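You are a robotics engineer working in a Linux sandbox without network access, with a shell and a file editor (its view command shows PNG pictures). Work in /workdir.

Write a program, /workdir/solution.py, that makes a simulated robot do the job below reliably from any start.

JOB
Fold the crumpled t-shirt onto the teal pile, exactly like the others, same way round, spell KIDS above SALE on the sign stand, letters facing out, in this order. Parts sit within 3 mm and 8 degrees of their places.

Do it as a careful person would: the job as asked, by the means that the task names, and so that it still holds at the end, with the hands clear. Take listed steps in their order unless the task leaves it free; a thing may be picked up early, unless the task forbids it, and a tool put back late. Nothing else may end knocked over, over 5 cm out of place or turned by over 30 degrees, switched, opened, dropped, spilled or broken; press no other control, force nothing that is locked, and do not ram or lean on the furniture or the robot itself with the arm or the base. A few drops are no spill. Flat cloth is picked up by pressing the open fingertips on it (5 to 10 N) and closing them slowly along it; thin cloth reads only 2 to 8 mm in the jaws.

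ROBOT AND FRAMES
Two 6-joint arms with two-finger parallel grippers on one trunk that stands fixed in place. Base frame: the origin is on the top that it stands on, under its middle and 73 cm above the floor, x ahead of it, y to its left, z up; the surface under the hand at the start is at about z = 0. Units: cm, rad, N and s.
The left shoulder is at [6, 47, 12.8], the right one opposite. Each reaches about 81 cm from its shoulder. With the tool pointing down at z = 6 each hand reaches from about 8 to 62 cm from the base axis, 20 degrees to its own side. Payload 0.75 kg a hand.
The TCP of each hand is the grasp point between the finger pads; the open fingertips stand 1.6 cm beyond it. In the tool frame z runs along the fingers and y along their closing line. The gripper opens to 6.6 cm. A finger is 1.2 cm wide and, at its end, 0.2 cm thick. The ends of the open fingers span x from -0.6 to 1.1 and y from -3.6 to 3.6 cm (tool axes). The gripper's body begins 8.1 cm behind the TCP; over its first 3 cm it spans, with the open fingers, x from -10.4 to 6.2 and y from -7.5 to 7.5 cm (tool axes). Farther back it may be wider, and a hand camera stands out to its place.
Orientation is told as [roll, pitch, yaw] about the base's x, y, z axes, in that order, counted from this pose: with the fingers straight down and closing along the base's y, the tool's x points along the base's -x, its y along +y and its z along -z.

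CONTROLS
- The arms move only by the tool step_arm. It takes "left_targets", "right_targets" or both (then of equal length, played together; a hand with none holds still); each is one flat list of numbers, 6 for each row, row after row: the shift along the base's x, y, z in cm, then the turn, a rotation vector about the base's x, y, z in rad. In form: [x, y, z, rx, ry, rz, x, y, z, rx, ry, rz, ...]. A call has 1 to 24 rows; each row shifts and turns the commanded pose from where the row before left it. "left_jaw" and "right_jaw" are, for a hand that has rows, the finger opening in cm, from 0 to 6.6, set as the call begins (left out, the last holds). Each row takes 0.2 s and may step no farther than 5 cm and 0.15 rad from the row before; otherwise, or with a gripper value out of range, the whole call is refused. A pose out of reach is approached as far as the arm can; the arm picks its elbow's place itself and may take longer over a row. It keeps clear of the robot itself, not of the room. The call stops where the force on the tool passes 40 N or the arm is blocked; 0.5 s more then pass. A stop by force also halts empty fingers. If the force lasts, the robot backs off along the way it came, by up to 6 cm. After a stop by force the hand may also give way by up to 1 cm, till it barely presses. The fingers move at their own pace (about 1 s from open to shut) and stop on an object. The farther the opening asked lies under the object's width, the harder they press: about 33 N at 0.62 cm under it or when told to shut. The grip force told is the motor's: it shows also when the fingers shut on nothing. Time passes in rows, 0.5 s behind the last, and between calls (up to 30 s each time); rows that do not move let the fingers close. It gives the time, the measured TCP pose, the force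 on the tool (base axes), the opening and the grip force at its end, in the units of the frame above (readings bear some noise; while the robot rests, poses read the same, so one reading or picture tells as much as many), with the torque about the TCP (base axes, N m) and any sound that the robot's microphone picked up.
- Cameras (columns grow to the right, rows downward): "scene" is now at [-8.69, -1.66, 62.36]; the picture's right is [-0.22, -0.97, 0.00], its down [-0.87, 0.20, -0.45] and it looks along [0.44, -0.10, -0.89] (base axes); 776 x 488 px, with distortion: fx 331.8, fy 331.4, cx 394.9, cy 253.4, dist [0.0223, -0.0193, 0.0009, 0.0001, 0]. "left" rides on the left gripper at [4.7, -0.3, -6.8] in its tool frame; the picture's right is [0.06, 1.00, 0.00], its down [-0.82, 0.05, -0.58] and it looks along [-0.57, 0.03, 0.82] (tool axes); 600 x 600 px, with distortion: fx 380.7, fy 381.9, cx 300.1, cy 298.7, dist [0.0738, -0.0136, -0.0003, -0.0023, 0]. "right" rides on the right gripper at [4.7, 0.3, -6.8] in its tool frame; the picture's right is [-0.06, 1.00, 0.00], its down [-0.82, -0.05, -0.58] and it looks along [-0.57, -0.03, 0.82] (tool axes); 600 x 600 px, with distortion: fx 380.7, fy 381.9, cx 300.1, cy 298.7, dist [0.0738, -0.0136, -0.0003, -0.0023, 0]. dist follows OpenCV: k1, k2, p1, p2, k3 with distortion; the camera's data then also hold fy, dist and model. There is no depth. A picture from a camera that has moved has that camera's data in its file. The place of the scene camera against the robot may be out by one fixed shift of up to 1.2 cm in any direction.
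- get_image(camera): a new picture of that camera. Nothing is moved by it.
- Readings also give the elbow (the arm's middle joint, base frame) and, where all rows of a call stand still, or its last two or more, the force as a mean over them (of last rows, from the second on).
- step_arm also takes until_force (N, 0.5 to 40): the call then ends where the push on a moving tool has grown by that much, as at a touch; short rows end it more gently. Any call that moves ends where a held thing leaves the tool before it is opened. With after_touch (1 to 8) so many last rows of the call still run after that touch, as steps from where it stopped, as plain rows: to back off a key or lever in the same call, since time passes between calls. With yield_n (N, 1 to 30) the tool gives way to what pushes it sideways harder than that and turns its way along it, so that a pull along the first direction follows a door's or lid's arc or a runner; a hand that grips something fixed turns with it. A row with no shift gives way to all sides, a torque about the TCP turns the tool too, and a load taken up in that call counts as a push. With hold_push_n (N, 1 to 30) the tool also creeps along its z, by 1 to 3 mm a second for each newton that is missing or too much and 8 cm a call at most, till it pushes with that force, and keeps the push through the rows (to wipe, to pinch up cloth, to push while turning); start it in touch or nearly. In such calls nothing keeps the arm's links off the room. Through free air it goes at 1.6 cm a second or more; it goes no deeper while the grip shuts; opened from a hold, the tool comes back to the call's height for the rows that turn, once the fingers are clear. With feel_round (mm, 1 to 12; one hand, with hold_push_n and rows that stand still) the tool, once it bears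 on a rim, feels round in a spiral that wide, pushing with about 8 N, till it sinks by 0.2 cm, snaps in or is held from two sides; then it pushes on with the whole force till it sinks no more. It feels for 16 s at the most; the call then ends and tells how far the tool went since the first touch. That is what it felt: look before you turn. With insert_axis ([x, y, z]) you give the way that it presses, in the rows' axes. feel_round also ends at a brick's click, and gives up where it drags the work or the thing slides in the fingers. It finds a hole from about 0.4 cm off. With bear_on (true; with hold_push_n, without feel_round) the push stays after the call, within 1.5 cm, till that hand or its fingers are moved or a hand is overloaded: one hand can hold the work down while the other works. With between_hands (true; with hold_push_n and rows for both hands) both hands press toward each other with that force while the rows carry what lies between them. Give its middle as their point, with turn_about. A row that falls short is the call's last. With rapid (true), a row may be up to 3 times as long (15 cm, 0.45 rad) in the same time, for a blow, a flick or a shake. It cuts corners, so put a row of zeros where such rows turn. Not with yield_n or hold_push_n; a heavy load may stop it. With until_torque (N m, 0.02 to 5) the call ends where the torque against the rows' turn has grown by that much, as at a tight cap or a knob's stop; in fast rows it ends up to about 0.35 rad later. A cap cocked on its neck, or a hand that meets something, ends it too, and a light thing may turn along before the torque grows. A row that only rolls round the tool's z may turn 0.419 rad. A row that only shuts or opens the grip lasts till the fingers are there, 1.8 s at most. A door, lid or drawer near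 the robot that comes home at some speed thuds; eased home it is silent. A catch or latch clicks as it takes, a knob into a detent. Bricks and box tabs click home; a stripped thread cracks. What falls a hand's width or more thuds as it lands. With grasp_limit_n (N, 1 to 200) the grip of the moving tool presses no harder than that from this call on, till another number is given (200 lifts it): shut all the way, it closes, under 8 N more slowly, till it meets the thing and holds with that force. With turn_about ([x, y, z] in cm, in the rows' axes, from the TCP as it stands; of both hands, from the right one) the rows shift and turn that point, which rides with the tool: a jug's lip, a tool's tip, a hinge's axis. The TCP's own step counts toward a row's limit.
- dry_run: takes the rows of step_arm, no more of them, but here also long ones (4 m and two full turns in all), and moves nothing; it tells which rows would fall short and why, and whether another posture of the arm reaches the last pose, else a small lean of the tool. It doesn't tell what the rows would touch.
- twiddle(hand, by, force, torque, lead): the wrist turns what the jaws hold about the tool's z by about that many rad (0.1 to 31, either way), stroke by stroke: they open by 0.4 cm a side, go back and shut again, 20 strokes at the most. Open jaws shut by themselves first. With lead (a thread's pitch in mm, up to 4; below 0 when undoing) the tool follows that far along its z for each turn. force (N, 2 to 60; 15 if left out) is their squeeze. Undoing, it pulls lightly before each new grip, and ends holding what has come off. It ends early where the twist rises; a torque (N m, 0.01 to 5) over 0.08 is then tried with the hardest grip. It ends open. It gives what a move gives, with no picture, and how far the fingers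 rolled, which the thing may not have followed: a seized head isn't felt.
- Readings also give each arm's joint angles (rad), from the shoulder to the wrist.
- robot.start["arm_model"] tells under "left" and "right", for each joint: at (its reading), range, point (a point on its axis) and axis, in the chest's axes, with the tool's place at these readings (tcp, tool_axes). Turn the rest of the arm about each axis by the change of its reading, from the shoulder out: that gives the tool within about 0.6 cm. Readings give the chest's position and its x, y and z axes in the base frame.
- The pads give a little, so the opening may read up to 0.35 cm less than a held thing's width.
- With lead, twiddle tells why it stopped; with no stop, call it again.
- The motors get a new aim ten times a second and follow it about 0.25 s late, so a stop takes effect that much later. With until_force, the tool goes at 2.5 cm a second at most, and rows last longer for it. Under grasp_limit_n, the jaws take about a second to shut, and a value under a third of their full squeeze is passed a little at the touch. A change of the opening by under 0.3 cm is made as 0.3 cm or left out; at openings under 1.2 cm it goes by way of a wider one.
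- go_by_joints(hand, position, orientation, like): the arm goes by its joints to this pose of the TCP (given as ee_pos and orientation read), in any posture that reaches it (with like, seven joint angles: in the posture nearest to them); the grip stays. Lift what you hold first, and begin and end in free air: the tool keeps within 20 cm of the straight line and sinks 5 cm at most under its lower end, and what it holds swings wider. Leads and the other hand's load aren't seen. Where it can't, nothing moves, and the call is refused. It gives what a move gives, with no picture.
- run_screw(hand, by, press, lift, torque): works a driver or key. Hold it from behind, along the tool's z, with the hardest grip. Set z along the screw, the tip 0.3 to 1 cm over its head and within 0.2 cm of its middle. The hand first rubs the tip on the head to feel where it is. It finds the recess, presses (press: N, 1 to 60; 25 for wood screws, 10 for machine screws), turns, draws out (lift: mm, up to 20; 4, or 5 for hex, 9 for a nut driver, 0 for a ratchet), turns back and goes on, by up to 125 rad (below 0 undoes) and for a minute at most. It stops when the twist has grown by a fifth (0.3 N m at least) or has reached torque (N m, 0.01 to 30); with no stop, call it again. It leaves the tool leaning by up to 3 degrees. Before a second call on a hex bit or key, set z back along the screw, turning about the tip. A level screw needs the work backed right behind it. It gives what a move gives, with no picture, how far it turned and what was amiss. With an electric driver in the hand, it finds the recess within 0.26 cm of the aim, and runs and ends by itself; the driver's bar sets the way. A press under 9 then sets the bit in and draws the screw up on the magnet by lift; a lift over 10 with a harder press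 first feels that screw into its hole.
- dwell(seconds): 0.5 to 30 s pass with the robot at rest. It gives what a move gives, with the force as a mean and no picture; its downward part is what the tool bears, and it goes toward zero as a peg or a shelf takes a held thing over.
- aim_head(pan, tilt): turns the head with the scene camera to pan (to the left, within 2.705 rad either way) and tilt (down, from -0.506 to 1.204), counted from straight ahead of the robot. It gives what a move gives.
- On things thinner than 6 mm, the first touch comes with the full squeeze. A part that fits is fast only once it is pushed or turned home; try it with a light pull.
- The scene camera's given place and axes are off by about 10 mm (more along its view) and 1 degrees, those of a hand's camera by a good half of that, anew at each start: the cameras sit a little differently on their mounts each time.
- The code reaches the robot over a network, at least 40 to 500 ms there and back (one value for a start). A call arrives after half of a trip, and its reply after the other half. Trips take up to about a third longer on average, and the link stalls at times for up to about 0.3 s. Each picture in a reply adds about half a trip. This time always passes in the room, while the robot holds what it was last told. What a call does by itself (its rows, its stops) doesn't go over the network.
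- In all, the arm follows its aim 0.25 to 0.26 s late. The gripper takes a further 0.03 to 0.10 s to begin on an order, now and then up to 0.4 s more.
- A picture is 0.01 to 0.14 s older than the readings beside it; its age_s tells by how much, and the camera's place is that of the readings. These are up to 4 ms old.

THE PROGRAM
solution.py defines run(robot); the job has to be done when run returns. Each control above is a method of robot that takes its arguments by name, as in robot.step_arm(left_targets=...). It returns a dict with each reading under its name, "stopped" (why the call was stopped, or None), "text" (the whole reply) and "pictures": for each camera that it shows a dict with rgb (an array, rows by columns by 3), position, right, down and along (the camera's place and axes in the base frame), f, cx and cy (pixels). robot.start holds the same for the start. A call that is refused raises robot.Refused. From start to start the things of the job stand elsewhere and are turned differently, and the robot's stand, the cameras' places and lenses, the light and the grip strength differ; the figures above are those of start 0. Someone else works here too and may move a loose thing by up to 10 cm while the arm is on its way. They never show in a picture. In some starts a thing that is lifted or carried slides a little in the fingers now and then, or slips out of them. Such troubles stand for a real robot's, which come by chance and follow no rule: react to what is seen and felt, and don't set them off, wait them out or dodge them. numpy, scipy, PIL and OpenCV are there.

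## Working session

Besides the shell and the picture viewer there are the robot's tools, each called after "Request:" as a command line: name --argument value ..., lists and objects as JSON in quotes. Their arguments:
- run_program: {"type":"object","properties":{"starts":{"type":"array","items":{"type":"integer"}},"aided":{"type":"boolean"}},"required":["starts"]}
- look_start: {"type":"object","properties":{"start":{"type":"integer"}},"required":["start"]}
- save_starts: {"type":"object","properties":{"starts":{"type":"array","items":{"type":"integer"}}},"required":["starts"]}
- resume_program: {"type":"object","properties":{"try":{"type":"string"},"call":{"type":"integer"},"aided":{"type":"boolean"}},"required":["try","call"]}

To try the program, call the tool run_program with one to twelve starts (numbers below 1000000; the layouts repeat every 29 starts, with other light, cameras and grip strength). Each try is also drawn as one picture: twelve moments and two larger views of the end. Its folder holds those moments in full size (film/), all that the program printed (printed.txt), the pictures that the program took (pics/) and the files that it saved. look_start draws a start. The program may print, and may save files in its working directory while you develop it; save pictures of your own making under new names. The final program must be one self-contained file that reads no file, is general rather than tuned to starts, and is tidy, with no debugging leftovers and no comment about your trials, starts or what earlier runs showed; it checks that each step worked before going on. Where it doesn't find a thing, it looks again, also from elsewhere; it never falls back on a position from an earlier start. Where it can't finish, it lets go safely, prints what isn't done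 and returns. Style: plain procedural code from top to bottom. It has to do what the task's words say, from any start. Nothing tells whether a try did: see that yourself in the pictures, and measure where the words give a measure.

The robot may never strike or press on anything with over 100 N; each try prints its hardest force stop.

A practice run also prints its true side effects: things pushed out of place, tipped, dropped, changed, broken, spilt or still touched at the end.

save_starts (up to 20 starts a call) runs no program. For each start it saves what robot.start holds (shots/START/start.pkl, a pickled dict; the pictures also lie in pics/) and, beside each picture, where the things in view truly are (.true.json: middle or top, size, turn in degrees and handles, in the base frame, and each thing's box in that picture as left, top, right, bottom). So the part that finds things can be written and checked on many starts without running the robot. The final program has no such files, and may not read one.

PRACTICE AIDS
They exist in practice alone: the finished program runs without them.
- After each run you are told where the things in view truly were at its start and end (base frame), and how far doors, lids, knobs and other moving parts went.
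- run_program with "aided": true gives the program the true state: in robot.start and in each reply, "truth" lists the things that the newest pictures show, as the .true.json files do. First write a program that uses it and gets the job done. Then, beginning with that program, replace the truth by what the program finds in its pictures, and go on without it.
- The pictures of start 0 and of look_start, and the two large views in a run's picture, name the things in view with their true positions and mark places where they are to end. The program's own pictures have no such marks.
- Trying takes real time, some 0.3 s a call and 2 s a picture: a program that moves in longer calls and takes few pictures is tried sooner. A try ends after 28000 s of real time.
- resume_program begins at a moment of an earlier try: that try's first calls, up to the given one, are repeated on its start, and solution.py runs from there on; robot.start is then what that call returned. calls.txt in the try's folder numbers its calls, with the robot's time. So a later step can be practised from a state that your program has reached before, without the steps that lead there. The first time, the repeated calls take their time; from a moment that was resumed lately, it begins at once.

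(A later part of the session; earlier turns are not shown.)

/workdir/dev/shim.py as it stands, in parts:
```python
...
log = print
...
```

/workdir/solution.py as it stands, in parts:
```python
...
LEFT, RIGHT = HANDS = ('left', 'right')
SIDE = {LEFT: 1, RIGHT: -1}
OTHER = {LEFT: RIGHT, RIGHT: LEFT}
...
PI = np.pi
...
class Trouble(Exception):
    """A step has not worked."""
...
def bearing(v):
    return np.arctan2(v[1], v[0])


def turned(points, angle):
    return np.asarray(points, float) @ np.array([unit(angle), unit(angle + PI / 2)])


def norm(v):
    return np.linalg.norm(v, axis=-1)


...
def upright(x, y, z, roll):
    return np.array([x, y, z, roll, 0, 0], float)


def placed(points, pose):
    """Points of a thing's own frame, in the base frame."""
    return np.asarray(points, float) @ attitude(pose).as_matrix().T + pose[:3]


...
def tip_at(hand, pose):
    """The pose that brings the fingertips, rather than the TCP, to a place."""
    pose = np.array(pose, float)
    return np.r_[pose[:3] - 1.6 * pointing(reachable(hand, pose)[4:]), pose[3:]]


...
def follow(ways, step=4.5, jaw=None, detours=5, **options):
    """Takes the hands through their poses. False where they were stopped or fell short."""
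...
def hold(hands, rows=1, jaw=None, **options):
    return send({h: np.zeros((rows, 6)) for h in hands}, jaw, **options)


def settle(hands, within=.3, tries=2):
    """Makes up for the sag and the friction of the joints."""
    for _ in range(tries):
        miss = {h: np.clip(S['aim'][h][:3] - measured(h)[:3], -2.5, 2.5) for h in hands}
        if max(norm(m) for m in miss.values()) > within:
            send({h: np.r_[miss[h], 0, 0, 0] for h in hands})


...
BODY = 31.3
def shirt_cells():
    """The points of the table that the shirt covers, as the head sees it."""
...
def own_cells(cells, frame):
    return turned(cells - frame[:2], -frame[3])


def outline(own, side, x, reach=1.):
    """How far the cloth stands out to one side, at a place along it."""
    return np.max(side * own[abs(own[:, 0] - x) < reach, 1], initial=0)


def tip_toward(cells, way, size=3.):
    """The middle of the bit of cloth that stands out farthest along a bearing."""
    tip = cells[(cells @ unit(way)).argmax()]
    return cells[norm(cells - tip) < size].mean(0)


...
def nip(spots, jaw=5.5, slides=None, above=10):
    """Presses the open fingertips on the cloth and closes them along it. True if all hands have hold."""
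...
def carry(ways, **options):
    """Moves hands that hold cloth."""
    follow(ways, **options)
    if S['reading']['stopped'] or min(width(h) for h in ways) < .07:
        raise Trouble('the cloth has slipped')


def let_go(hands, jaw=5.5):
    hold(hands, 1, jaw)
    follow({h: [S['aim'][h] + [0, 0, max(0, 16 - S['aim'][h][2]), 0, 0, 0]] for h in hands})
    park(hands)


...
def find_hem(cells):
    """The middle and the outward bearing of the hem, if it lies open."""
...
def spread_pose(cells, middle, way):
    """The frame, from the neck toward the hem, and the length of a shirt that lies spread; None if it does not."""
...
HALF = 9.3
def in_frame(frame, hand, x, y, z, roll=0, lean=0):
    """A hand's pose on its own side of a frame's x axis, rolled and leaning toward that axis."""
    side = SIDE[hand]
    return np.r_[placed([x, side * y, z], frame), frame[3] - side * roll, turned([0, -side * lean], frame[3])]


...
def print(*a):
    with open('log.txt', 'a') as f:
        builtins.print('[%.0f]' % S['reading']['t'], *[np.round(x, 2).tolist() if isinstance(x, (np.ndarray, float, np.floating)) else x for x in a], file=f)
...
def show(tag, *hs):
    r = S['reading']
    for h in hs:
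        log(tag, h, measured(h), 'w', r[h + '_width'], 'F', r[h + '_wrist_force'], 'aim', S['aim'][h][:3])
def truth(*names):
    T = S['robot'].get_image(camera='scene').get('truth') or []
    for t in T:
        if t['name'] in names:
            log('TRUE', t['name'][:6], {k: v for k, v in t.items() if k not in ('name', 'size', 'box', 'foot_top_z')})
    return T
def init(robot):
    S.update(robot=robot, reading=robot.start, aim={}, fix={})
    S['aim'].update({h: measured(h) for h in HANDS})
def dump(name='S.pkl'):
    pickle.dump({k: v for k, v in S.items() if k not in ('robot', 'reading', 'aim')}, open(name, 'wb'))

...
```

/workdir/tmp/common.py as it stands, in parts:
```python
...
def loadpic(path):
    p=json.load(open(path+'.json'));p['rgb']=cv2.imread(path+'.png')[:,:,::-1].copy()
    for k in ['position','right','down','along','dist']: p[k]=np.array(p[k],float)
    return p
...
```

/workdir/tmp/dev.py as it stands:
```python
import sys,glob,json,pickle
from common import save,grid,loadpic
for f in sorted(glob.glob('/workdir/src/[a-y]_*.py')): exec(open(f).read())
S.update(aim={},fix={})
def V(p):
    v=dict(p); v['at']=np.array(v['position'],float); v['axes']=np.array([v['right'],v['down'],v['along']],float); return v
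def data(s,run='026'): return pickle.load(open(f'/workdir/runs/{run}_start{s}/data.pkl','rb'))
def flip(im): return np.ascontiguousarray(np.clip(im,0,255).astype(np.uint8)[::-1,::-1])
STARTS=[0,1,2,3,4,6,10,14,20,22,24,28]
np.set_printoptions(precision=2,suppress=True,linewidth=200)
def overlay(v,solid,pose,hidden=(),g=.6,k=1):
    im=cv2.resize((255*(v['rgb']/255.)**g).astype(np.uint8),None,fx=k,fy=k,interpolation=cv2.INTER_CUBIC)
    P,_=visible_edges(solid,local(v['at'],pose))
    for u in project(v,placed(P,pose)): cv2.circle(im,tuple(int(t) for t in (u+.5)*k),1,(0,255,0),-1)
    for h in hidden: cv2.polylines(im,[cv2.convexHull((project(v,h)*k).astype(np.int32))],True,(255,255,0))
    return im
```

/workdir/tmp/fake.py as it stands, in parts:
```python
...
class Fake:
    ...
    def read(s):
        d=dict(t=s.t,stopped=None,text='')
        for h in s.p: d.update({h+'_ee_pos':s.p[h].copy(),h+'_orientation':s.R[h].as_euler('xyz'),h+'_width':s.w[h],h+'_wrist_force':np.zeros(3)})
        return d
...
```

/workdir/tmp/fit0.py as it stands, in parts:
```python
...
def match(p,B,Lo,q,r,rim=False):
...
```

View /workdir/tmp/m.png

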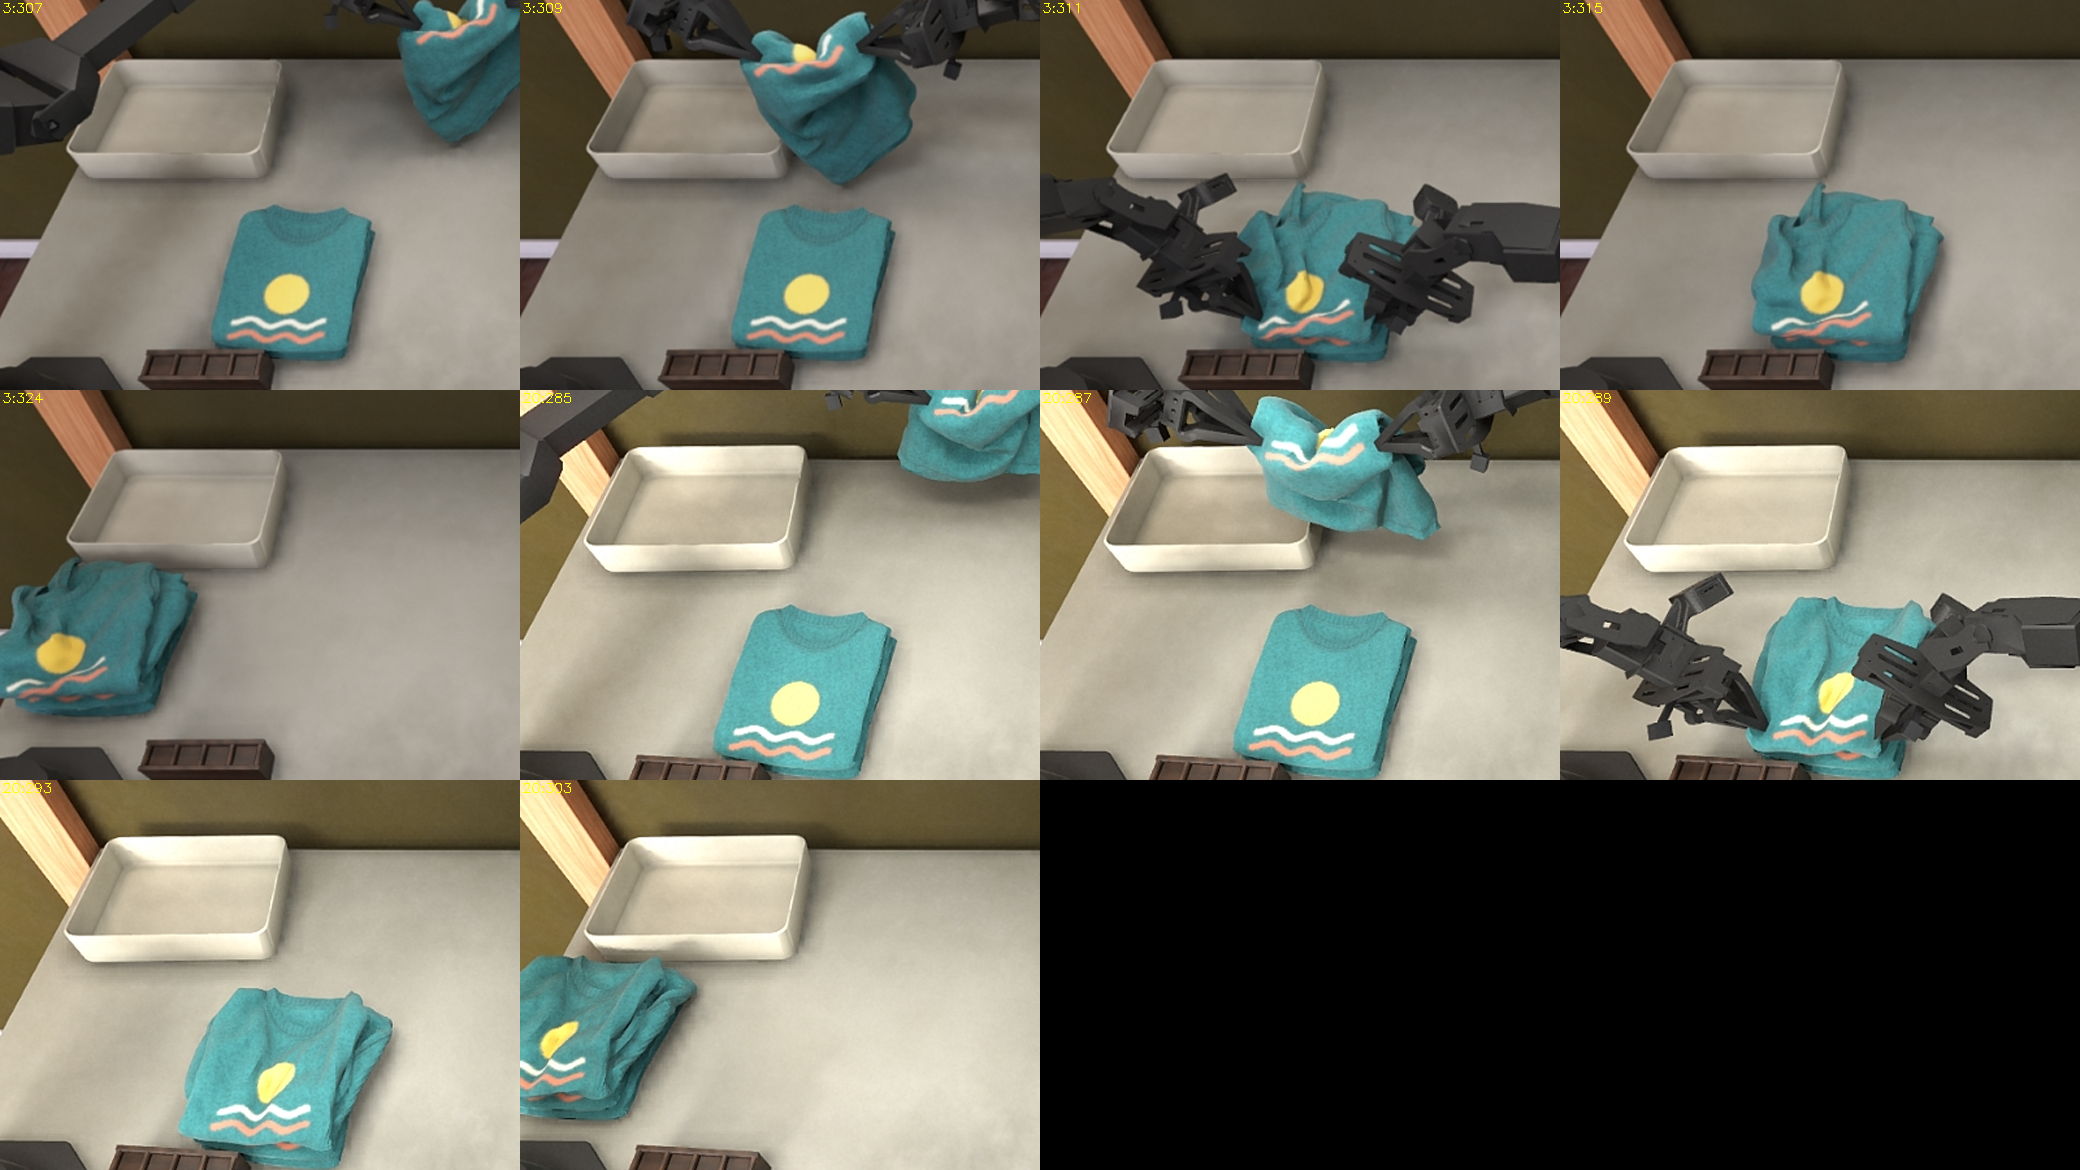

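```bash
cd /workdir && for e in e19 e20 e21; do echo "# $e"; cat dev/$e.py; done; for r in 023 024; do echo "## $r"; cut -c1-220 runs/${r}_start7/log.txt | tail -14; ls runs/${r}_start7/pics | grep png | tr '\n' ' '; done
```

```text
# e19

def run(robot):
    init(robot)
    H = ('left', 'right')
    c = -9.0
    def both(l, c):
        return {'left': [(x, c + w, z, -a, lx, -ly) for x, z, w, a, lx, ly in l], 'right': [(x, c - w, z, a, lx, ly) for x, z, w, a, lx, ly in l]}
    P = np.pi
    path(both([(24, 14, 14, P, 0, .3)], c))
    nip({'left': (18.2, c + 6.0), 'right': (18.2, c - 6.2)}, {'left': Y, 'right': -Y}, jaw=4.8, yaws={'left': -P, 'right': P}, leans={'left': (0, -.2), 'right': (0, .2)}, look=True, z0=2.6)
    path(both([(19.5, 5, 6.6, P - .3, 0, .5), (23, 8.5, 7, P - .9, 0, .75), (30, 14.5, 7, P - 1.4, 0, .75), (37.5, 20, 7, P / 2, 0, .75), (45, 14, 7, 1.2, 0, .75)], c), step=2.5)
    pic('scene'); pic('left'); pic('right')
    path(both([(52, 7.5, 7, .5, 0, .75), (55.5, 3.8, 7, 0, 0, .7)], c), step=2.5)
    show('low', *H)
    pic('scene'); pic('left'); pic('right')
    rest(H, jaw=2)
    path(both([(55.5, 5, 11.5, 0, 0, .7), (52, 14, 14, 0, 0, .6)], c), step=2)
    park()
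    shirt()
# e20

def run(robot):
    init(robot)
    H = ('left', 'right')
    L = ['left']
    yaw = np.radians(-34)
    g = np.array([31.8, 18.2]) - 2.6 * unit(yaw - Y)
    path({'left': [(*g, 12, yaw)]}, jaw=6.6)
    path({'left': [(*g, 4, yaw)]}, step=2)
    rest(L, 1, jaw=0)
    show('stand', 'left')
    path({'left': [(*g, 7)]}, step=1)
    path({'left': [(12.5, 25, 7, -Y), (12.5, 25, 3.8)]}, step=2)
    rest(L, 1, jaw=6.6)
    lift(L, 10)
    path({'left': [(32.3, 55, 12, -Y), (32.3, 55, 2.2)]})
    things('sign stand', 'folded teal t-shirt')
    path({'left': [(32.3, 50, 2.2), (32.3, 33, 2.2)]}, step=1.2)
    things('folded teal t-shirt')
    path({'left': [(32.3, 36, 3), (32.3, 36, 12), (47, 23, 12, 0), (47, 23, 2.2), (38.5, 23, 2.2)]}, step=2)
    things('folded teal t-shirt')
    path({'left': [(42, 23, 3), (42, 23, 12), (26.5, 36, 12, -Y), (26.5, 36, 2.2)]}, step=3)
    path({'left': [(26.5, 1.2, 2.2)]}, step=1.2)
    show('pushed', 'left')
    path({'left': [(26.5, 4, 3), (26.5, 4, 12)]})
    park()
    things('sign stand', 'folded teal t-shirt')
    shirt()
# e21

def run(robot):
    init(robot)
    H = ('left', 'right')
    c = -8.1
    def both(l, c):
        return {'left': [(x, c + w, z, -a, lx, -ly) for x, z, w, a, lx, ly in l], 'right': [(x, c - w, z, a, lx, ly) for x, z, w, a, lx, ly in l]}
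    path(both([(41, 14, 12, 0, 0, .3)], c))
    nip({'left': (40.8, c + 6.6), 'right': (40.8, c - 6.6)}, {'left': Y, 'right': -Y}, jaw=5, yaws={'left': 0, 'right': 0}, leans={'left': (0, -.2), 'right': (0, .2)}, look=True, z0=2.6)
    path(both([(40.8, 5, 7, 0, 0, .3), (40, 8.5, 7.3, 0, 0, .4)], c), step=2.5)
    pic('scene')
    c = -9.1
    path(both([(30, 8.5, 7.3, 0, 0, .4)], c), step=2)
    pic('scene')
    path(both([(20, 7.5, 7.3, 0, 0, .4), (16.5, 6.2, 7.3, 0, 0, .4)], c), step=2)
    show('low', *H)
    pic('scene'); pic('left'); pic('right')
    rest(H, jaw=2)
    path(both([(16.5, 7.5, 12, 0, 0, .4), (18, 14, 14, 0, 0, .4)], c), step=2)
    park()
    shirt()
    things('folded teal t-shirt')
    path({'left': [(30, -4, 24, 0, 0, -.2)]})
    pic('left')
    park()
## 023
stand t 261.3 left [32.95, 20.64, 3.9] [0.002, 0.002, -0.591] F [0.6, 0.7, 3.5] w 3.59 29.4
sign stand [9.5, 24.7, 2.7] -91.0 0
folded teal t-shirt [32.3, 42.5, 3.1] -89.0 0
folded teal t-shirt [32.5, 42.1, 1.0] -90.0 0
folded teal t-shirt [32.0, 23.7, 1.0] -95.0 0
folded teal t-shirt [31.4, 23.3, 3.1] -96.0 0
folded teal t-shirt [26.6, 23.4, 1.0] -92.0 0
folded teal t-shirt [25.6, 22.7, 3.1] -93.0 0
pushed t 296.6 left [26.79, 1.93, 2.23] [0.003, 0.003, -1.56] F [-2.2, 6.9, 5.3] w 6.58 0.1
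SHORT left [26.5  4.  12. ] [25.99  4.49 10.26] []
sign stand [9.5, 24.7, 2.7] -91.0 0
folded teal t-shirt [25.8, -9.1, 3.1] -96.0 0
folded teal t-shirt [26.9, -8.3, 1.0] -94.0 0
shirt [[56.9, -21.1, 0.6], [57.3, -0.5, 1.0], [48.3, -2.5, 0.8], [46.8, -17.9, 2.2]] [57.6, -5.0, 0.7] 0.31 4.6 [[38.6, 2.3, 0.8], [38.4, -18.4, 1.8], [56.9, -21.1, 0.6], [58.1, 2.5, 0.6]]
200_scene.png 210_scene.png 212_scene.png 215_scene.png 222_scene.png 223_scene.png ## 024
down t 308.1 left [40.92, 1.15, 2.16] [-0.199, -0.014, 0.01] F [-0.9, 1.5, 5.0] w 4.99 0.6
down t 308.1 right [40.8, -17.37, 2.11] [0.196, -0.009, -0.011] F [0.5, -0.2, 4.4] w 4.97 0.0
shut t 310.7 left [41.23, -1.17, 2.3] [-0.201, -0.014, 0.014] F [-4.5, 6.4, 6.4] w 0.65 19.1
shut t 310.7 right [40.93, -14.94, 2.32] [0.199, -0.016, -0.017] F [-2.4, -3.5, 6.7] w 0.68 23.7
low t 317.2 left [17.23, -1.29, 5.3] [-0.372, 0.044, 0.007] F [2.8, -4.9, -1.1] w 0.62 19.0
low t 317.2 right [16.82, -16.62, 6.53] [0.393, -0.01, -0.026] F [4.0, 3.7, 2.7] w 0.65 22.2
shirt [[31.7, -18.7, 0.8], [32.0, 1.7, 1.1], [23.3, 0.2, 1.6], [22.2, -15.3, 5.2]] [31.6, -2.6, 0.7] 0.31 7.1 [[12.9, 4.9, 1.1], [13.3, -14.2, 4.6], [32.4, -18.3, 1.5], [32.8, 4.7, 0.4]]
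folded teal t-shirt [7.7, -14.1, 3.1] -76.0 0
folded teal t-shirt [15.2, -9.6, 1.0] -80.0 0
225_scene.png 230_left.png 231_right.png 233_left.png 234_right.png 236_scene.png 238_scene.png 240_scene.png 241_left.png 242_right.png 246_scene.png 247_scene.png 249_left.png 
```

```bash
cd /workdir
python - <<'E'
import pickle,numpy as np
for s in (3,20):
    S=pickle.load(open(f'runs/029_start{s}/S.pkl','rb'))
    def lit(v):
        if isinstance(v,dict): return '{'+', '.join(f'{k!r}: {lit(x)}' for k,x in v.items())+'}'
        if isinstance(v,np.ndarray): return f'np.array({v.tolist()})'
        return repr(float(v))
    open(f'dev/st{s}.py','w').write('\nSTATE = '+lit({k:S[k] for k in ('fix','table','pile','lane')})+'\n')
E
cat > build.sh <<'E'
#!/bin/sh
# usage: build.sh [dev scripts]
cd /workdir
if [ -n "$1" ]; then cat src/[a-y]_*.py dev/shim.py > solution.py; for f in "$@"; do cat dev/$f.py >> solution.py; done; else cat src/*.py | grep -v '#dbg' > solution.py; fi
python -m py_compile solution.py
E
awk 'NR>=192 && NR<=204' runs/029_start3/calls.txt | cut -c1-120; head -3 runs/029_start3/calls.txt | cut -c1-150
```

```text
192 302.1 s get_image
193 302.3 s get_image
194 302.5 s get_image
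195 302.7 s get_image
196 305.8 s step_arm
197 306.8 s step_arm
198 307.6 s step_arm
199 309.0 s step_arm
200 311.9 s step_arm
201 315.7 s step_arm
202 316.5 s step_arm
203 316.6 s get_image
204 317.8 s step_arm
1 1.2 s aim_head
2 2.6 s step_arm
3 2.8 s get_image
```

```bash
cd /workdir && cat > dev/x1.py <<'E'

def neck_of(own):
    tips = [tip_toward(own[abs(own[:, 1] - 5.5 * side) < 3], PI, 1) for side in (1, -1)]
    return np.mean(tips, 0) - [.5, 0]

def fold_side(hand, frame, length):
    side, other = SIDE[hand], OTHER[hand]
    own = own_cells(shirt_cells(), frame) * [1, side]
    near = own[norm(own - own[own.sum(1).argmax()]) < 5]
    starts = {hand: np.percentile(near, 85, 0) - [2.4, .9], other: np.array([11.5, outline(own, 1, 11.5) - 1.6])}
    def pose(h, x, y, z, lean=0):
        return in_frame(frame, h, x, y, z, PI / 2) if h == hand else in_frame(frame, h, x, -y, z, PI / 2, lean)
    print('starts', *starts.values())
    if not nip({h: pose(h, *starts[h], 0) for h in HANDS}, 4.4, above=8):
        raise Trouble('edge')
    ends = {hand: np.array([length - 2.2, 2 * HALF - BODY / 2 + 1.5]), other: np.array([11.5, 2 * HALF - starts[other][1] + 4.5])}
    ways = {h: [tip_at(h, pose(h, *(starts[h] + (ends[h] - starts[h]) * (1 - np.cos(t)) / 2), .4 + .8 * t / PI + .5 * np.sin(t) * (starts[h] - ends[h])[1], .6))
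                for t in np.arange(1, 9) * PI / 8] for h in HANDS}
    carry(ways, step=2.5)
    settle(HANDS, .4, 1)
    for _ in range(2):
        own = own_cells(shirt_cells(), frame)
        print('outline', np.array([[outline(own, s, x) for x in range(2, 44, 4)] for s in (side, -side)]))
        excess = {other: np.mean([outline(own, side, x) for x in range(8, 15)]) - HALF - .2, hand: 0}
        if excess[other] < .3:
            break
        carry({h: [S['aim'][h] + np.r_[turned([0, -side * min(1.5 * excess[h], 4)], frame[3]), 0, 0, 0, 0]] for h in HANDS}, step=1.5)
    show('over', *HANDS)
    hold(HANDS, 1, 1.6)
    follow({h: [S['aim'][h] + np.r_[turned([0, -side * 1.5], frame[3]), 4, 0, 0, 0]] for h in HANDS}, step=1.5)
    let_go(HANDS, 3)

def run(robot):
    init(robot); S.update(STATE); dump()
    cells = shirt_cells()
    frame, length = spread_pose(cells, *find_hem(cells))
    fold_side(LEFT, frame, length)
    own = own_cells(shirt_cells(), frame)
    neck, hem = placed([np.r_[neck_of(own), 0], [length - 6, BODY / 2 - outline(own, -1, length - 6), 0]], frame)
    frame = upright(*neck, bearing(hem - neck))
    print('frame', frame)
    fold_side(RIGHT, frame, length)
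    own = own_cells(shirt_cells(), frame)
    print('outline', np.array([[outline(own, s, x) for x in range(2, 44, 4)] for s in (1, -1)]))
    truth('teal t-shirt')
E
./build.sh st3 x1; cat > tmp/dry.py <<'E'
# dry check of solution.py with a canned picture: dry.py RUN start picno
import sys,builtins
from fake import Fake,loadpic
import numpy as np
g={}; exec(open('/workdir/solution.py').read(),g)
pl=g['plan']
def chk(ways,step):
    t=pl(ways,step)
    for h in t:
        bad=[p for p in t[h] if not g['within_reach'](h,p[:3],g['reachable'](h,p)[None,4:])[0]]
        if bad: builtins.print('   BAD',h,len(bad),bad[len(bad)//2])
    return t
g['plan']=chk; g['dump']=lambda *a:0; g['truth']=lambda *a:0
g['print']=g['log']=lambda *a:builtins.print('[%.0f]'%g['S']['reading']['t'],*a)
g['show']=lambda tag,*hs:[builtins.print(tag,h,g['measured'](h)) for h in hs]
g['run'](Fake(loadpic(f'/workdir/runs/{sys.argv[1]}_start{sys.argv[2]}/pics/{int(sys.argv[3]):03d}_scene')))
E
cd tmp; python dry.py 029 3 217 | grep -v outline | cut -c1-150
```

```text
[0] hem [57.8  -2.94] 0.03490658503988659 1.0077992858485247
[0] pose [14.16 -6.16  0.    0.07] length 43.76656441689739 least 15.37703673567799 tips [-42.95   4.25] [-43.56  -5.13]
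[0] starts [41.89 13.58] [11.5  18.45]
nip left [54.86 11.52  3.4  -1.5   0.02 -0.3 ]
nip right [24.34 12.04  3.4   1.64 -0.02  0.3 ]
 [11.84 18.14 17.83 17.41 17.15 15.79 15.78 15.64 15.66 15.44 15.24]]
 [11.84 18.14 17.83 17.41 17.15 15.79 15.78 15.64 15.66 15.44 15.24]]
over left [54.76  1.84  2.63 -1.5   0.33 -0.29]
over right [25.94 -9.55  2.52  1.64 -0.04  0.6 ]
[24] frame [14.19 -6.17  0.    0.08  0.    0.  ]
[24] starts [40.01 13.78] [11.5  16.09]
nip left [ 26.63 -18.19   3.4   -1.5    0.06  -0.75]
nip right [ 55.14 -17.06   3.4    1.65  -0.     0.05]
 [ 8.99 16.7  19.45 20.49 19.93 16.12 16.07 16.02 15.72 15.66 15.36]]
 [ 8.99 16.7  19.45 20.49 19.93 16.12 16.07 16.02 15.72 15.66 15.36]]
over left [25.51 -3.41  2.52 -1.5   0.05 -0.6 ]
over right [55.61 -7.75  2.73  1.65  0.22  0.17]
 [11.84 18.16 17.83 17.42 17.17 15.82 15.82 15.68 15.71 15.49 15.3 ]]
```

Request:
resume_program --try "029_start3" --call 194 --aided true

```text
start 3: the program crashed; ended at 349 s after 22 calls; force stops 0; side effects: sale tee is still touched; picture: runs/030_start3/film.png
truly, at the start (base frame, cm): teal t-shirt middle [32.8, -4.9, 3.0], its own corners (two of the hem, then the upper outer ends) [[32.0, 2.2, 0.2], [32.6, -3.3, 0.1], [22.6, -8.5, 0.1], [40.3, 1.1, 0.1]], the middle of its top edge [30.1, -13.6, 0.4], 20% lying open; sign stand middle [36.2, 25.8, 2.7], turned -87.0 degrees; letter block middle [39.9, -35.4, 2.0], turned -87.0 degrees; letter block middle [33.1, -40.6, 2.0], turned -87.0 degrees; letter block middle [39.9, -45.8, 2.0], turned -99.0 degrees; letter block middle [33.1, -30.2, 2.0], turned -83.0 degrees; letter block middle [27.8, -43.1, 1.5], turned -61.0 degrees; letter block middle [39.9, -40.6, 2.0], turned -83.0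 degrees; letter block middle [33.1, -35.4, 2.0], turned -99.0 degrees; letter block middle [39.9, -30.2, 2.0], turned -99.0 degrees; folded teal t-shirt middle [31.9, 46.6, 3.1], turned -88.0 degrees; folded teal t-shirt middle [32.3, 46.3, 1.0], turned -89.0 degrees; letter tray middle [36.5, -38.0, 0.6], turned -90.0 degrees; sorting tub middle [56.5, 42.0, 3.0], turned -90.0 degrees; orange shorts middle [56.7, -42.9, 3.6], its own corners (two of the hem, then the upper outer ends) [[61.5, -46.9, 0.5], [59.5, -35.9, 0.5], [61.8, -34.2, 3.0], [65.8, -47.2, 0.9]], the middle of its top edge [57.5, -34.4, 4.9], 19% lying open; sorting tub middle [56.5, -42.0, 3.0], turned -90.0 degrees
truly, at the end (base frame, cm): teal t-shirt middle [34.3, -7.2, 0.8], its own corners (two of the hem, then the upper outer ends) [[55.9, 0.8, 2.7], [54.4, -19.8, 0.9], [22.8, -17.6, 0.1], [26.4, 0.9, 1.3]], the middle of its top edge [15.5, -4.9, 0.2], 65% lying open; sign stand middle [10.8, 27.9, 2.7], turned -90.0 degrees; letter block middle [39.9, -35.4, 2.0], turned -87.0 degrees; letter block middle [33.1, -40.6, 2.0], turned -87.0 degrees; letter block middle [39.9, -45.8, 2.0], turned -99.0 degrees; letter block middle [33.1, -30.2, 2.0], turned -83.0 degrees; letter block middle [27.8, -43.1, 1.5], turned -61.0 degrees; letter block middle [39.9, -40.6, 2.0], turned -83.0 degrees; letter block middle [33.1, -35.4, 2.0], turned -99.0 degrees; letter block middle [39.9, -30.2, 2.0], turned -99.0 degrees; letter tray middle [36.5, -38.0, 0.6], turned -90.0 degrees; sorting tub middle [56.5, -42.0, 3.0], turned -90.0 degrees; orange shorts middle [56.7, -42.9, 3.6], its own corners (two of the hem, then the upper outer ends) [[61.5, -46.9, 0.5], [59.5, -35.9, 0.5], [61.8, -34.2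, 3.0], [65.8, -47.2, 0.9]], the middle of its top edge [57.5, -34.4, 4.9], 19% lying open
Traceback (most recent call last):
  File "solution.py", line 1031, in run
    fold_side(RIGHT, frame, length)
    ~~~~~~~~~^^^^^^^^^^^^^^^^^^^^^^
  File "solution.py", line 1004, in fold_side
    raise Trouble('edge')
<run_path>.Trouble: edge
```

```bash
cd /workdir/tmp; cut -c1-190 ../runs/030_start3/log.txt; python tops2.py .2 8,66,-30,26 5 030:3:0,1,2,3,4,5,6,7,8,9,10,11,12,13,14,15,16,17,18,19,20,21,22,23,24,25 ; ls ../runs/030_start3/pics ../runs/030_start3/film | grep png | tr '\n' ' '
```

```text
[302] hem [57.79, -2.95] 0.03 1.01
[302] pose [14.16, -6.16, 0.0, 0.07] length 43.74 least 15.38 tips [-42.94, 4.25] [-43.55, -5.13]
[302] starts [41.98, 13.56] [11.5, 18.45]
[316] nip left [54.5, 10.5, 2.75, -1.5, 0.01, -0.31] w 0.39 F [-1.6, -0.3, 5.5] aim [54.5, 10.5, 2.25]
[316] nip right [24.99, 12.35, 2.09, 1.63, -0.02, 0.3] w 0.56 F [0.2, -4.2, 6.0] aim [24.99, 12.35, 1.59]
[321] outline [[7.48, 8.53, 8.25, 7.95, 7.91, 8.06, 8.08, 8.04, 7.74, 7.43, 3.38], [10.33, 17.64, 17.4, 17.16, 16.9, 15.56, 6.1, 15.41, 15.68, 15.64, 15.49]]
[321] over left [54.7, 1.56, 3.03, -1.51, 0.33, -0.3] w 0.36 F [-8.6, 5.7, 8.1] aim [54.74, 1.84, 2.63]
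[321] over right [25.35, -1.52, 2.64, 1.65, -0.04, 0.61] w 0.53 F [3.3, 1.2, 3.5] aim [25.35, -1.57, 2.52]
[335] frame [15.06, -4.96, 0.0, 0.03, 0.0, 0.0]
[335] starts [39.86, 13.84] [11.5, 16.28]
[349] nip left [26.62, -17.69, 3.77, -1.53, 0.04, -0.76] w 0.39 F [1.7, -4.9, 7.2] aim [26.62, -17.69, 3.27]
[349] nip right [55.51, -17.48, 1.8, 1.61, -0.02, -0.0] w 0.0 F [-1.0, -1.2, 6.9] aim [55.51, -17.48, 1.3]
00_0s.png 01_25s.png 02_49s.png 03_68s.png 04_94s.png 05_124s.png 06_157s.png 07_199s.png 08_247s.png 09_292s.png 10_321s.png 11_349s.png 229_scene.png 230_scene.png 231_scene.png 240_scene.png 246_scene.png 247_scene.png Traceback (most recent call last):
  File "/workdir/tmp/tops2.py", line 21, in <module>
    save('m',grid(rows,min(n,len(rows))))
             ~~~~^^^^^^^^^^^^^^^^^^^^^^^
  File "/workdir/tmp/common.py", line 25, in grid
    while len(ims)%n: ims.append(np.zeros_like(ims[0]))
          ~~~~~~~~^~
ZeroDivisionError: integer modulo by zero
```

View /workdir/tmp/m.png

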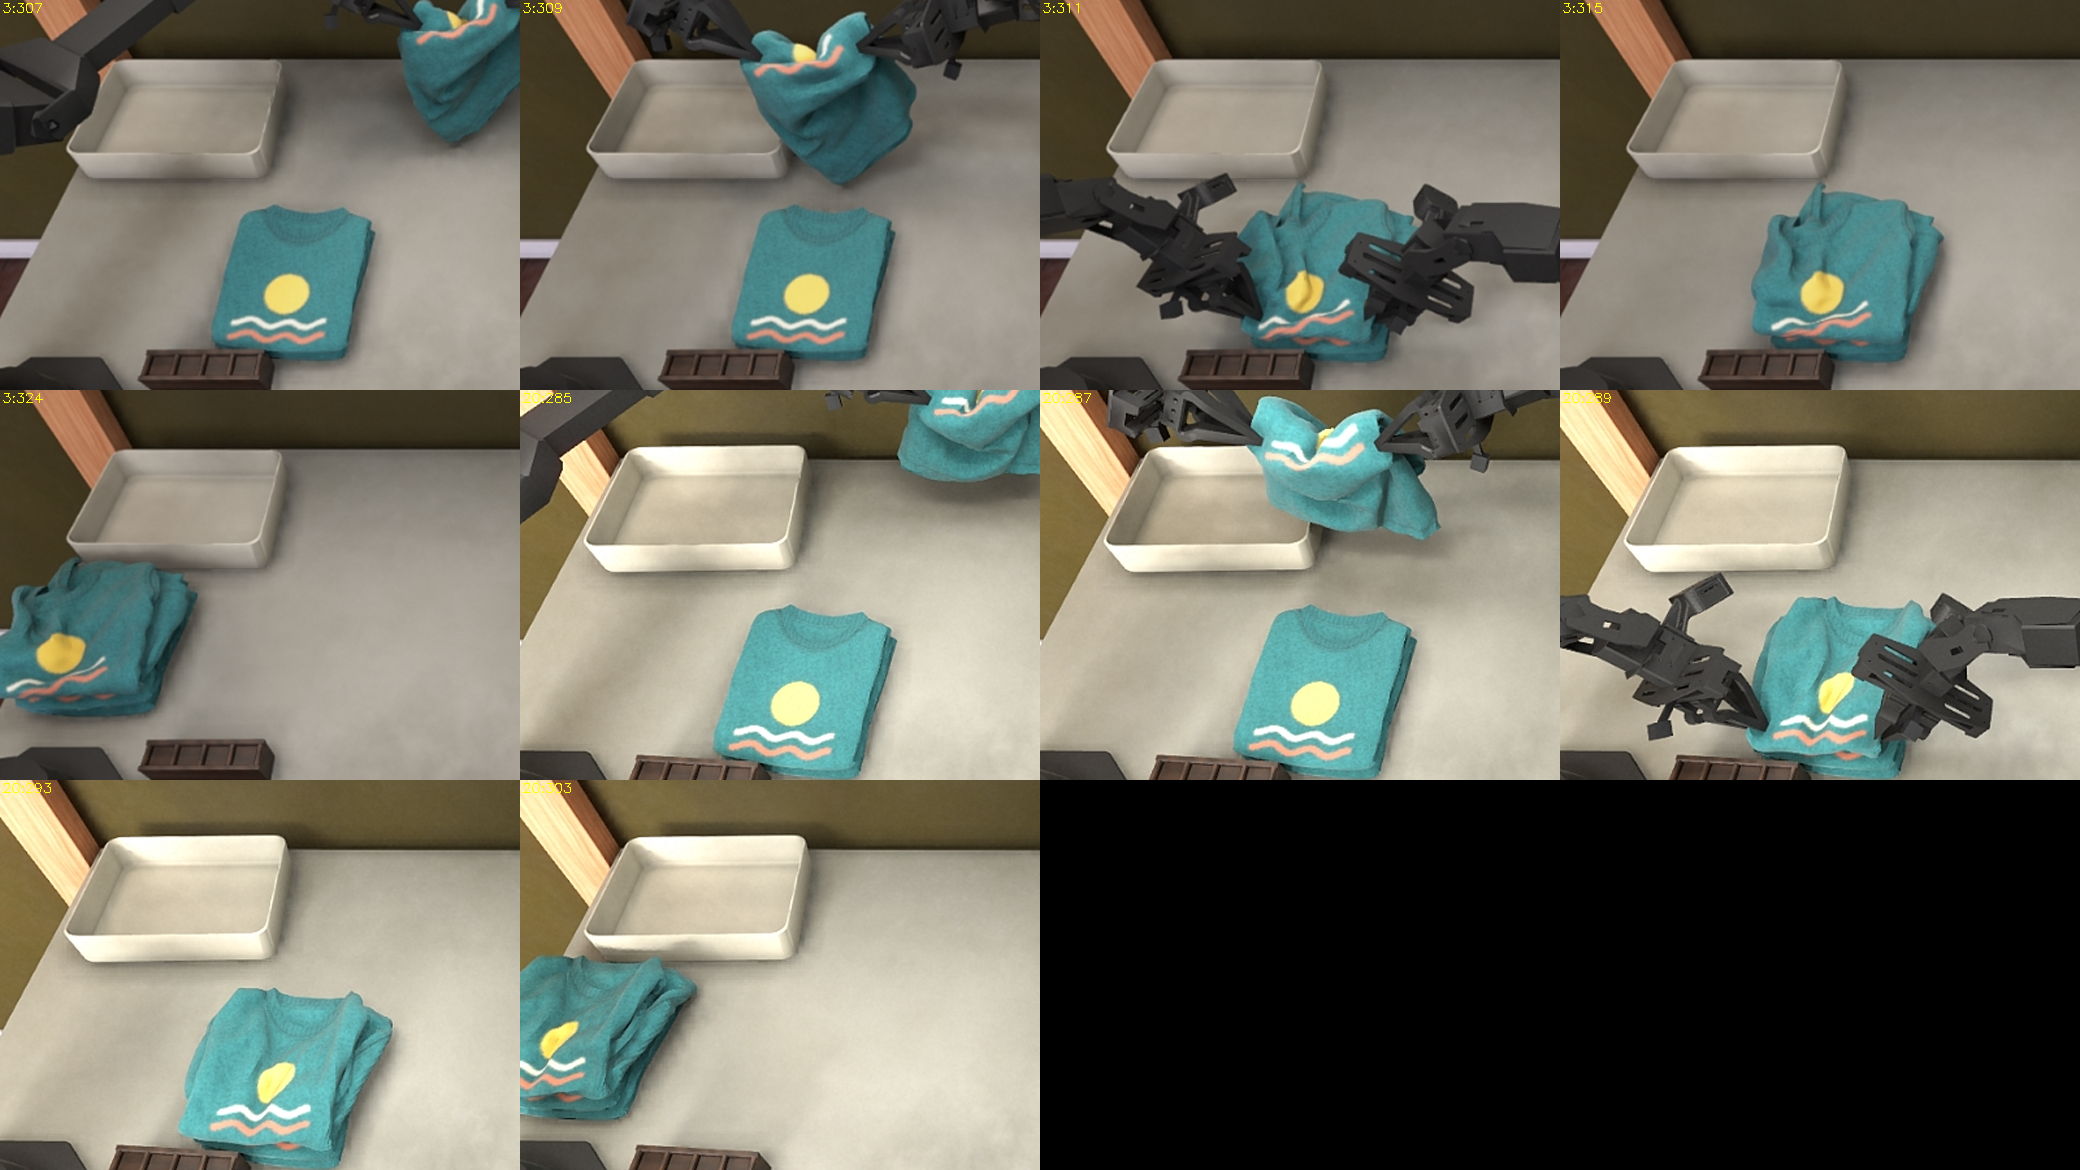

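```bash
cd /workdir/tmp; rm m.png; python tops2.py .15 8,66,-30,20 3 030:3:229,240,246 && cp m.png m0.png; python -c "
import cv2
a=cv2.imread('/workdir/runs/030_start3/film/11_349s.png'); print(a.shape); b=cv2.imread('m0.png'); a=cv2.resize(a,(int(a.shape[1]*b.shape[0]/a.shape[0]),b.shape[0]),interpolation=cv2.INTER_AREA); cv2.imwrite('m.png',cv2.hconcat([b,a]))"
```

```text
(400, 640, 3)
```

View /workdir/tmp/m.png

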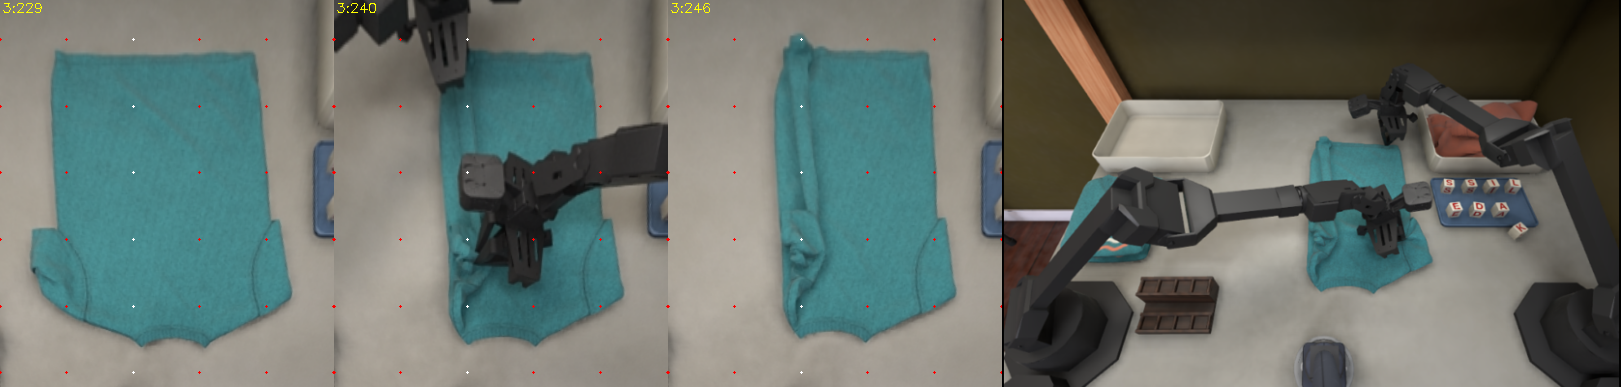

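```bash
cd /workdir; cat > tmp/nips.py <<'E'
import re,glob,sys,numpy as np
rows=[]
for f in sorted(glob.glob(f'/workdir/runs/{sys.argv[1]}_start*/log.txt')):
    s=int(f.split('start')[1].split('/')[0])
    for l in open(f):
        m=re.match(r'\[(\d+)\] nip (\w+) (\[.*?\]) w (\S+) F (\[.*?\])',l)
        if m: rows.append((s,int(m[1]),m[2],eval(m[3]),float(m[4]),eval(m[5])))
print(len(rows),np.histogram([r[4] for r in rows],[0,.05,.12,.16,.2,.3,.4,.5,.6,2])[0])
for r in rows:
    if r[4]<.12: print(*r)
E
python tmp/nips.py 029
```

```text
187 [19  0  3 18 64 32 29  7 15]
1 173 right [22.57, -13.44, 1.85, 0.11, -0.0, -0.0] 0.0 [-0.8, -0.5, 5.5]
1 280 right [40.43, -22.18, 1.76, 0.62, 0.0, -0.0] 0.0 [0.3, -0.4, 6.0]
1 293 right [40.76, -23.06, 1.81, 1.21, -0.01, 0.0] 0.0 [-0.1, 0.3, 3.5]
1 306 right [42.1, -22.42, 1.76, -0.01, -0.0, -0.01] 0.0 [0.1, -1.3, 6.9]
1 318 right [42.08, -22.02, 1.78, 0.6, 0.0, 0.0] 0.0 [0.1, 0.1, 5.4]
14 270 right [27.8, -15.58, 1.94, -0.19, -0.0, -0.02] 0.0 [-1.6, -2.9, 0.8]
14 282 right [28.16, -13.76, 1.98, -0.17, -0.0, -0.0] 0.0 [-1.6, -2.6, 2.2]
14 294 right [28.59, -11.72, 1.94, -0.18, 0.0, 0.0] 0.0 [-3.4, -3.9, 5.4]
17 74 right [31.98, 12.52, 1.25, 1.16, 0.17, 0.41] 0.0 [-3.8, -6.8, 4.4]
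17 90 right [33.33, 12.57, 0.89, 1.75, -0.13, 0.59] 0.0 [-3.7, -6.2, 1.6]
20 203 right [55.38, -15.79, 1.59, 0.56, 0.09, 0.05] 0.0 [-5.6, -4.4, 11.7]
28 227 left [13.76, -17.16, 3.46, -1.45, -0.46, -0.47] 0.0 [0.6, 2.6, 6.8]
28 243 left [23.32, -7.72, 2.25, -0.68, -0.01, 0.01] 0.0 [-2.5, 6.2, 2.3]
3 124 left [45.99, 7.68, 1.9, -0.77, -0.0, 0.0] 0.0 [3.5, -2.4, 5.7]
3 162 left [45.77, 8.39, 1.99, -0.77, -0.0, 0.0] 0.0 [0.0, 0.4, 6.5]
3 222 right [55.42, -12.7, 1.71, 0.6, 0.16, 0.11] 0.0 [-12.0, -8.5, 9.2]
5 93 right [29.61, 11.89, 1.28, 1.19, 0.1, 0.29] 0.0 [-1.9, -4.4, 5.9]
5 111 right [31.49, 12.35, 1.25, 1.77, -0.11, 0.48] 0.0 [-3.5, -7.2, 2.9]
7 122 right [47.7, -9.56, 1.75, 0.73, 0.0, -0.0] 0.0 [-0.9, -0.6, 6.8]
```

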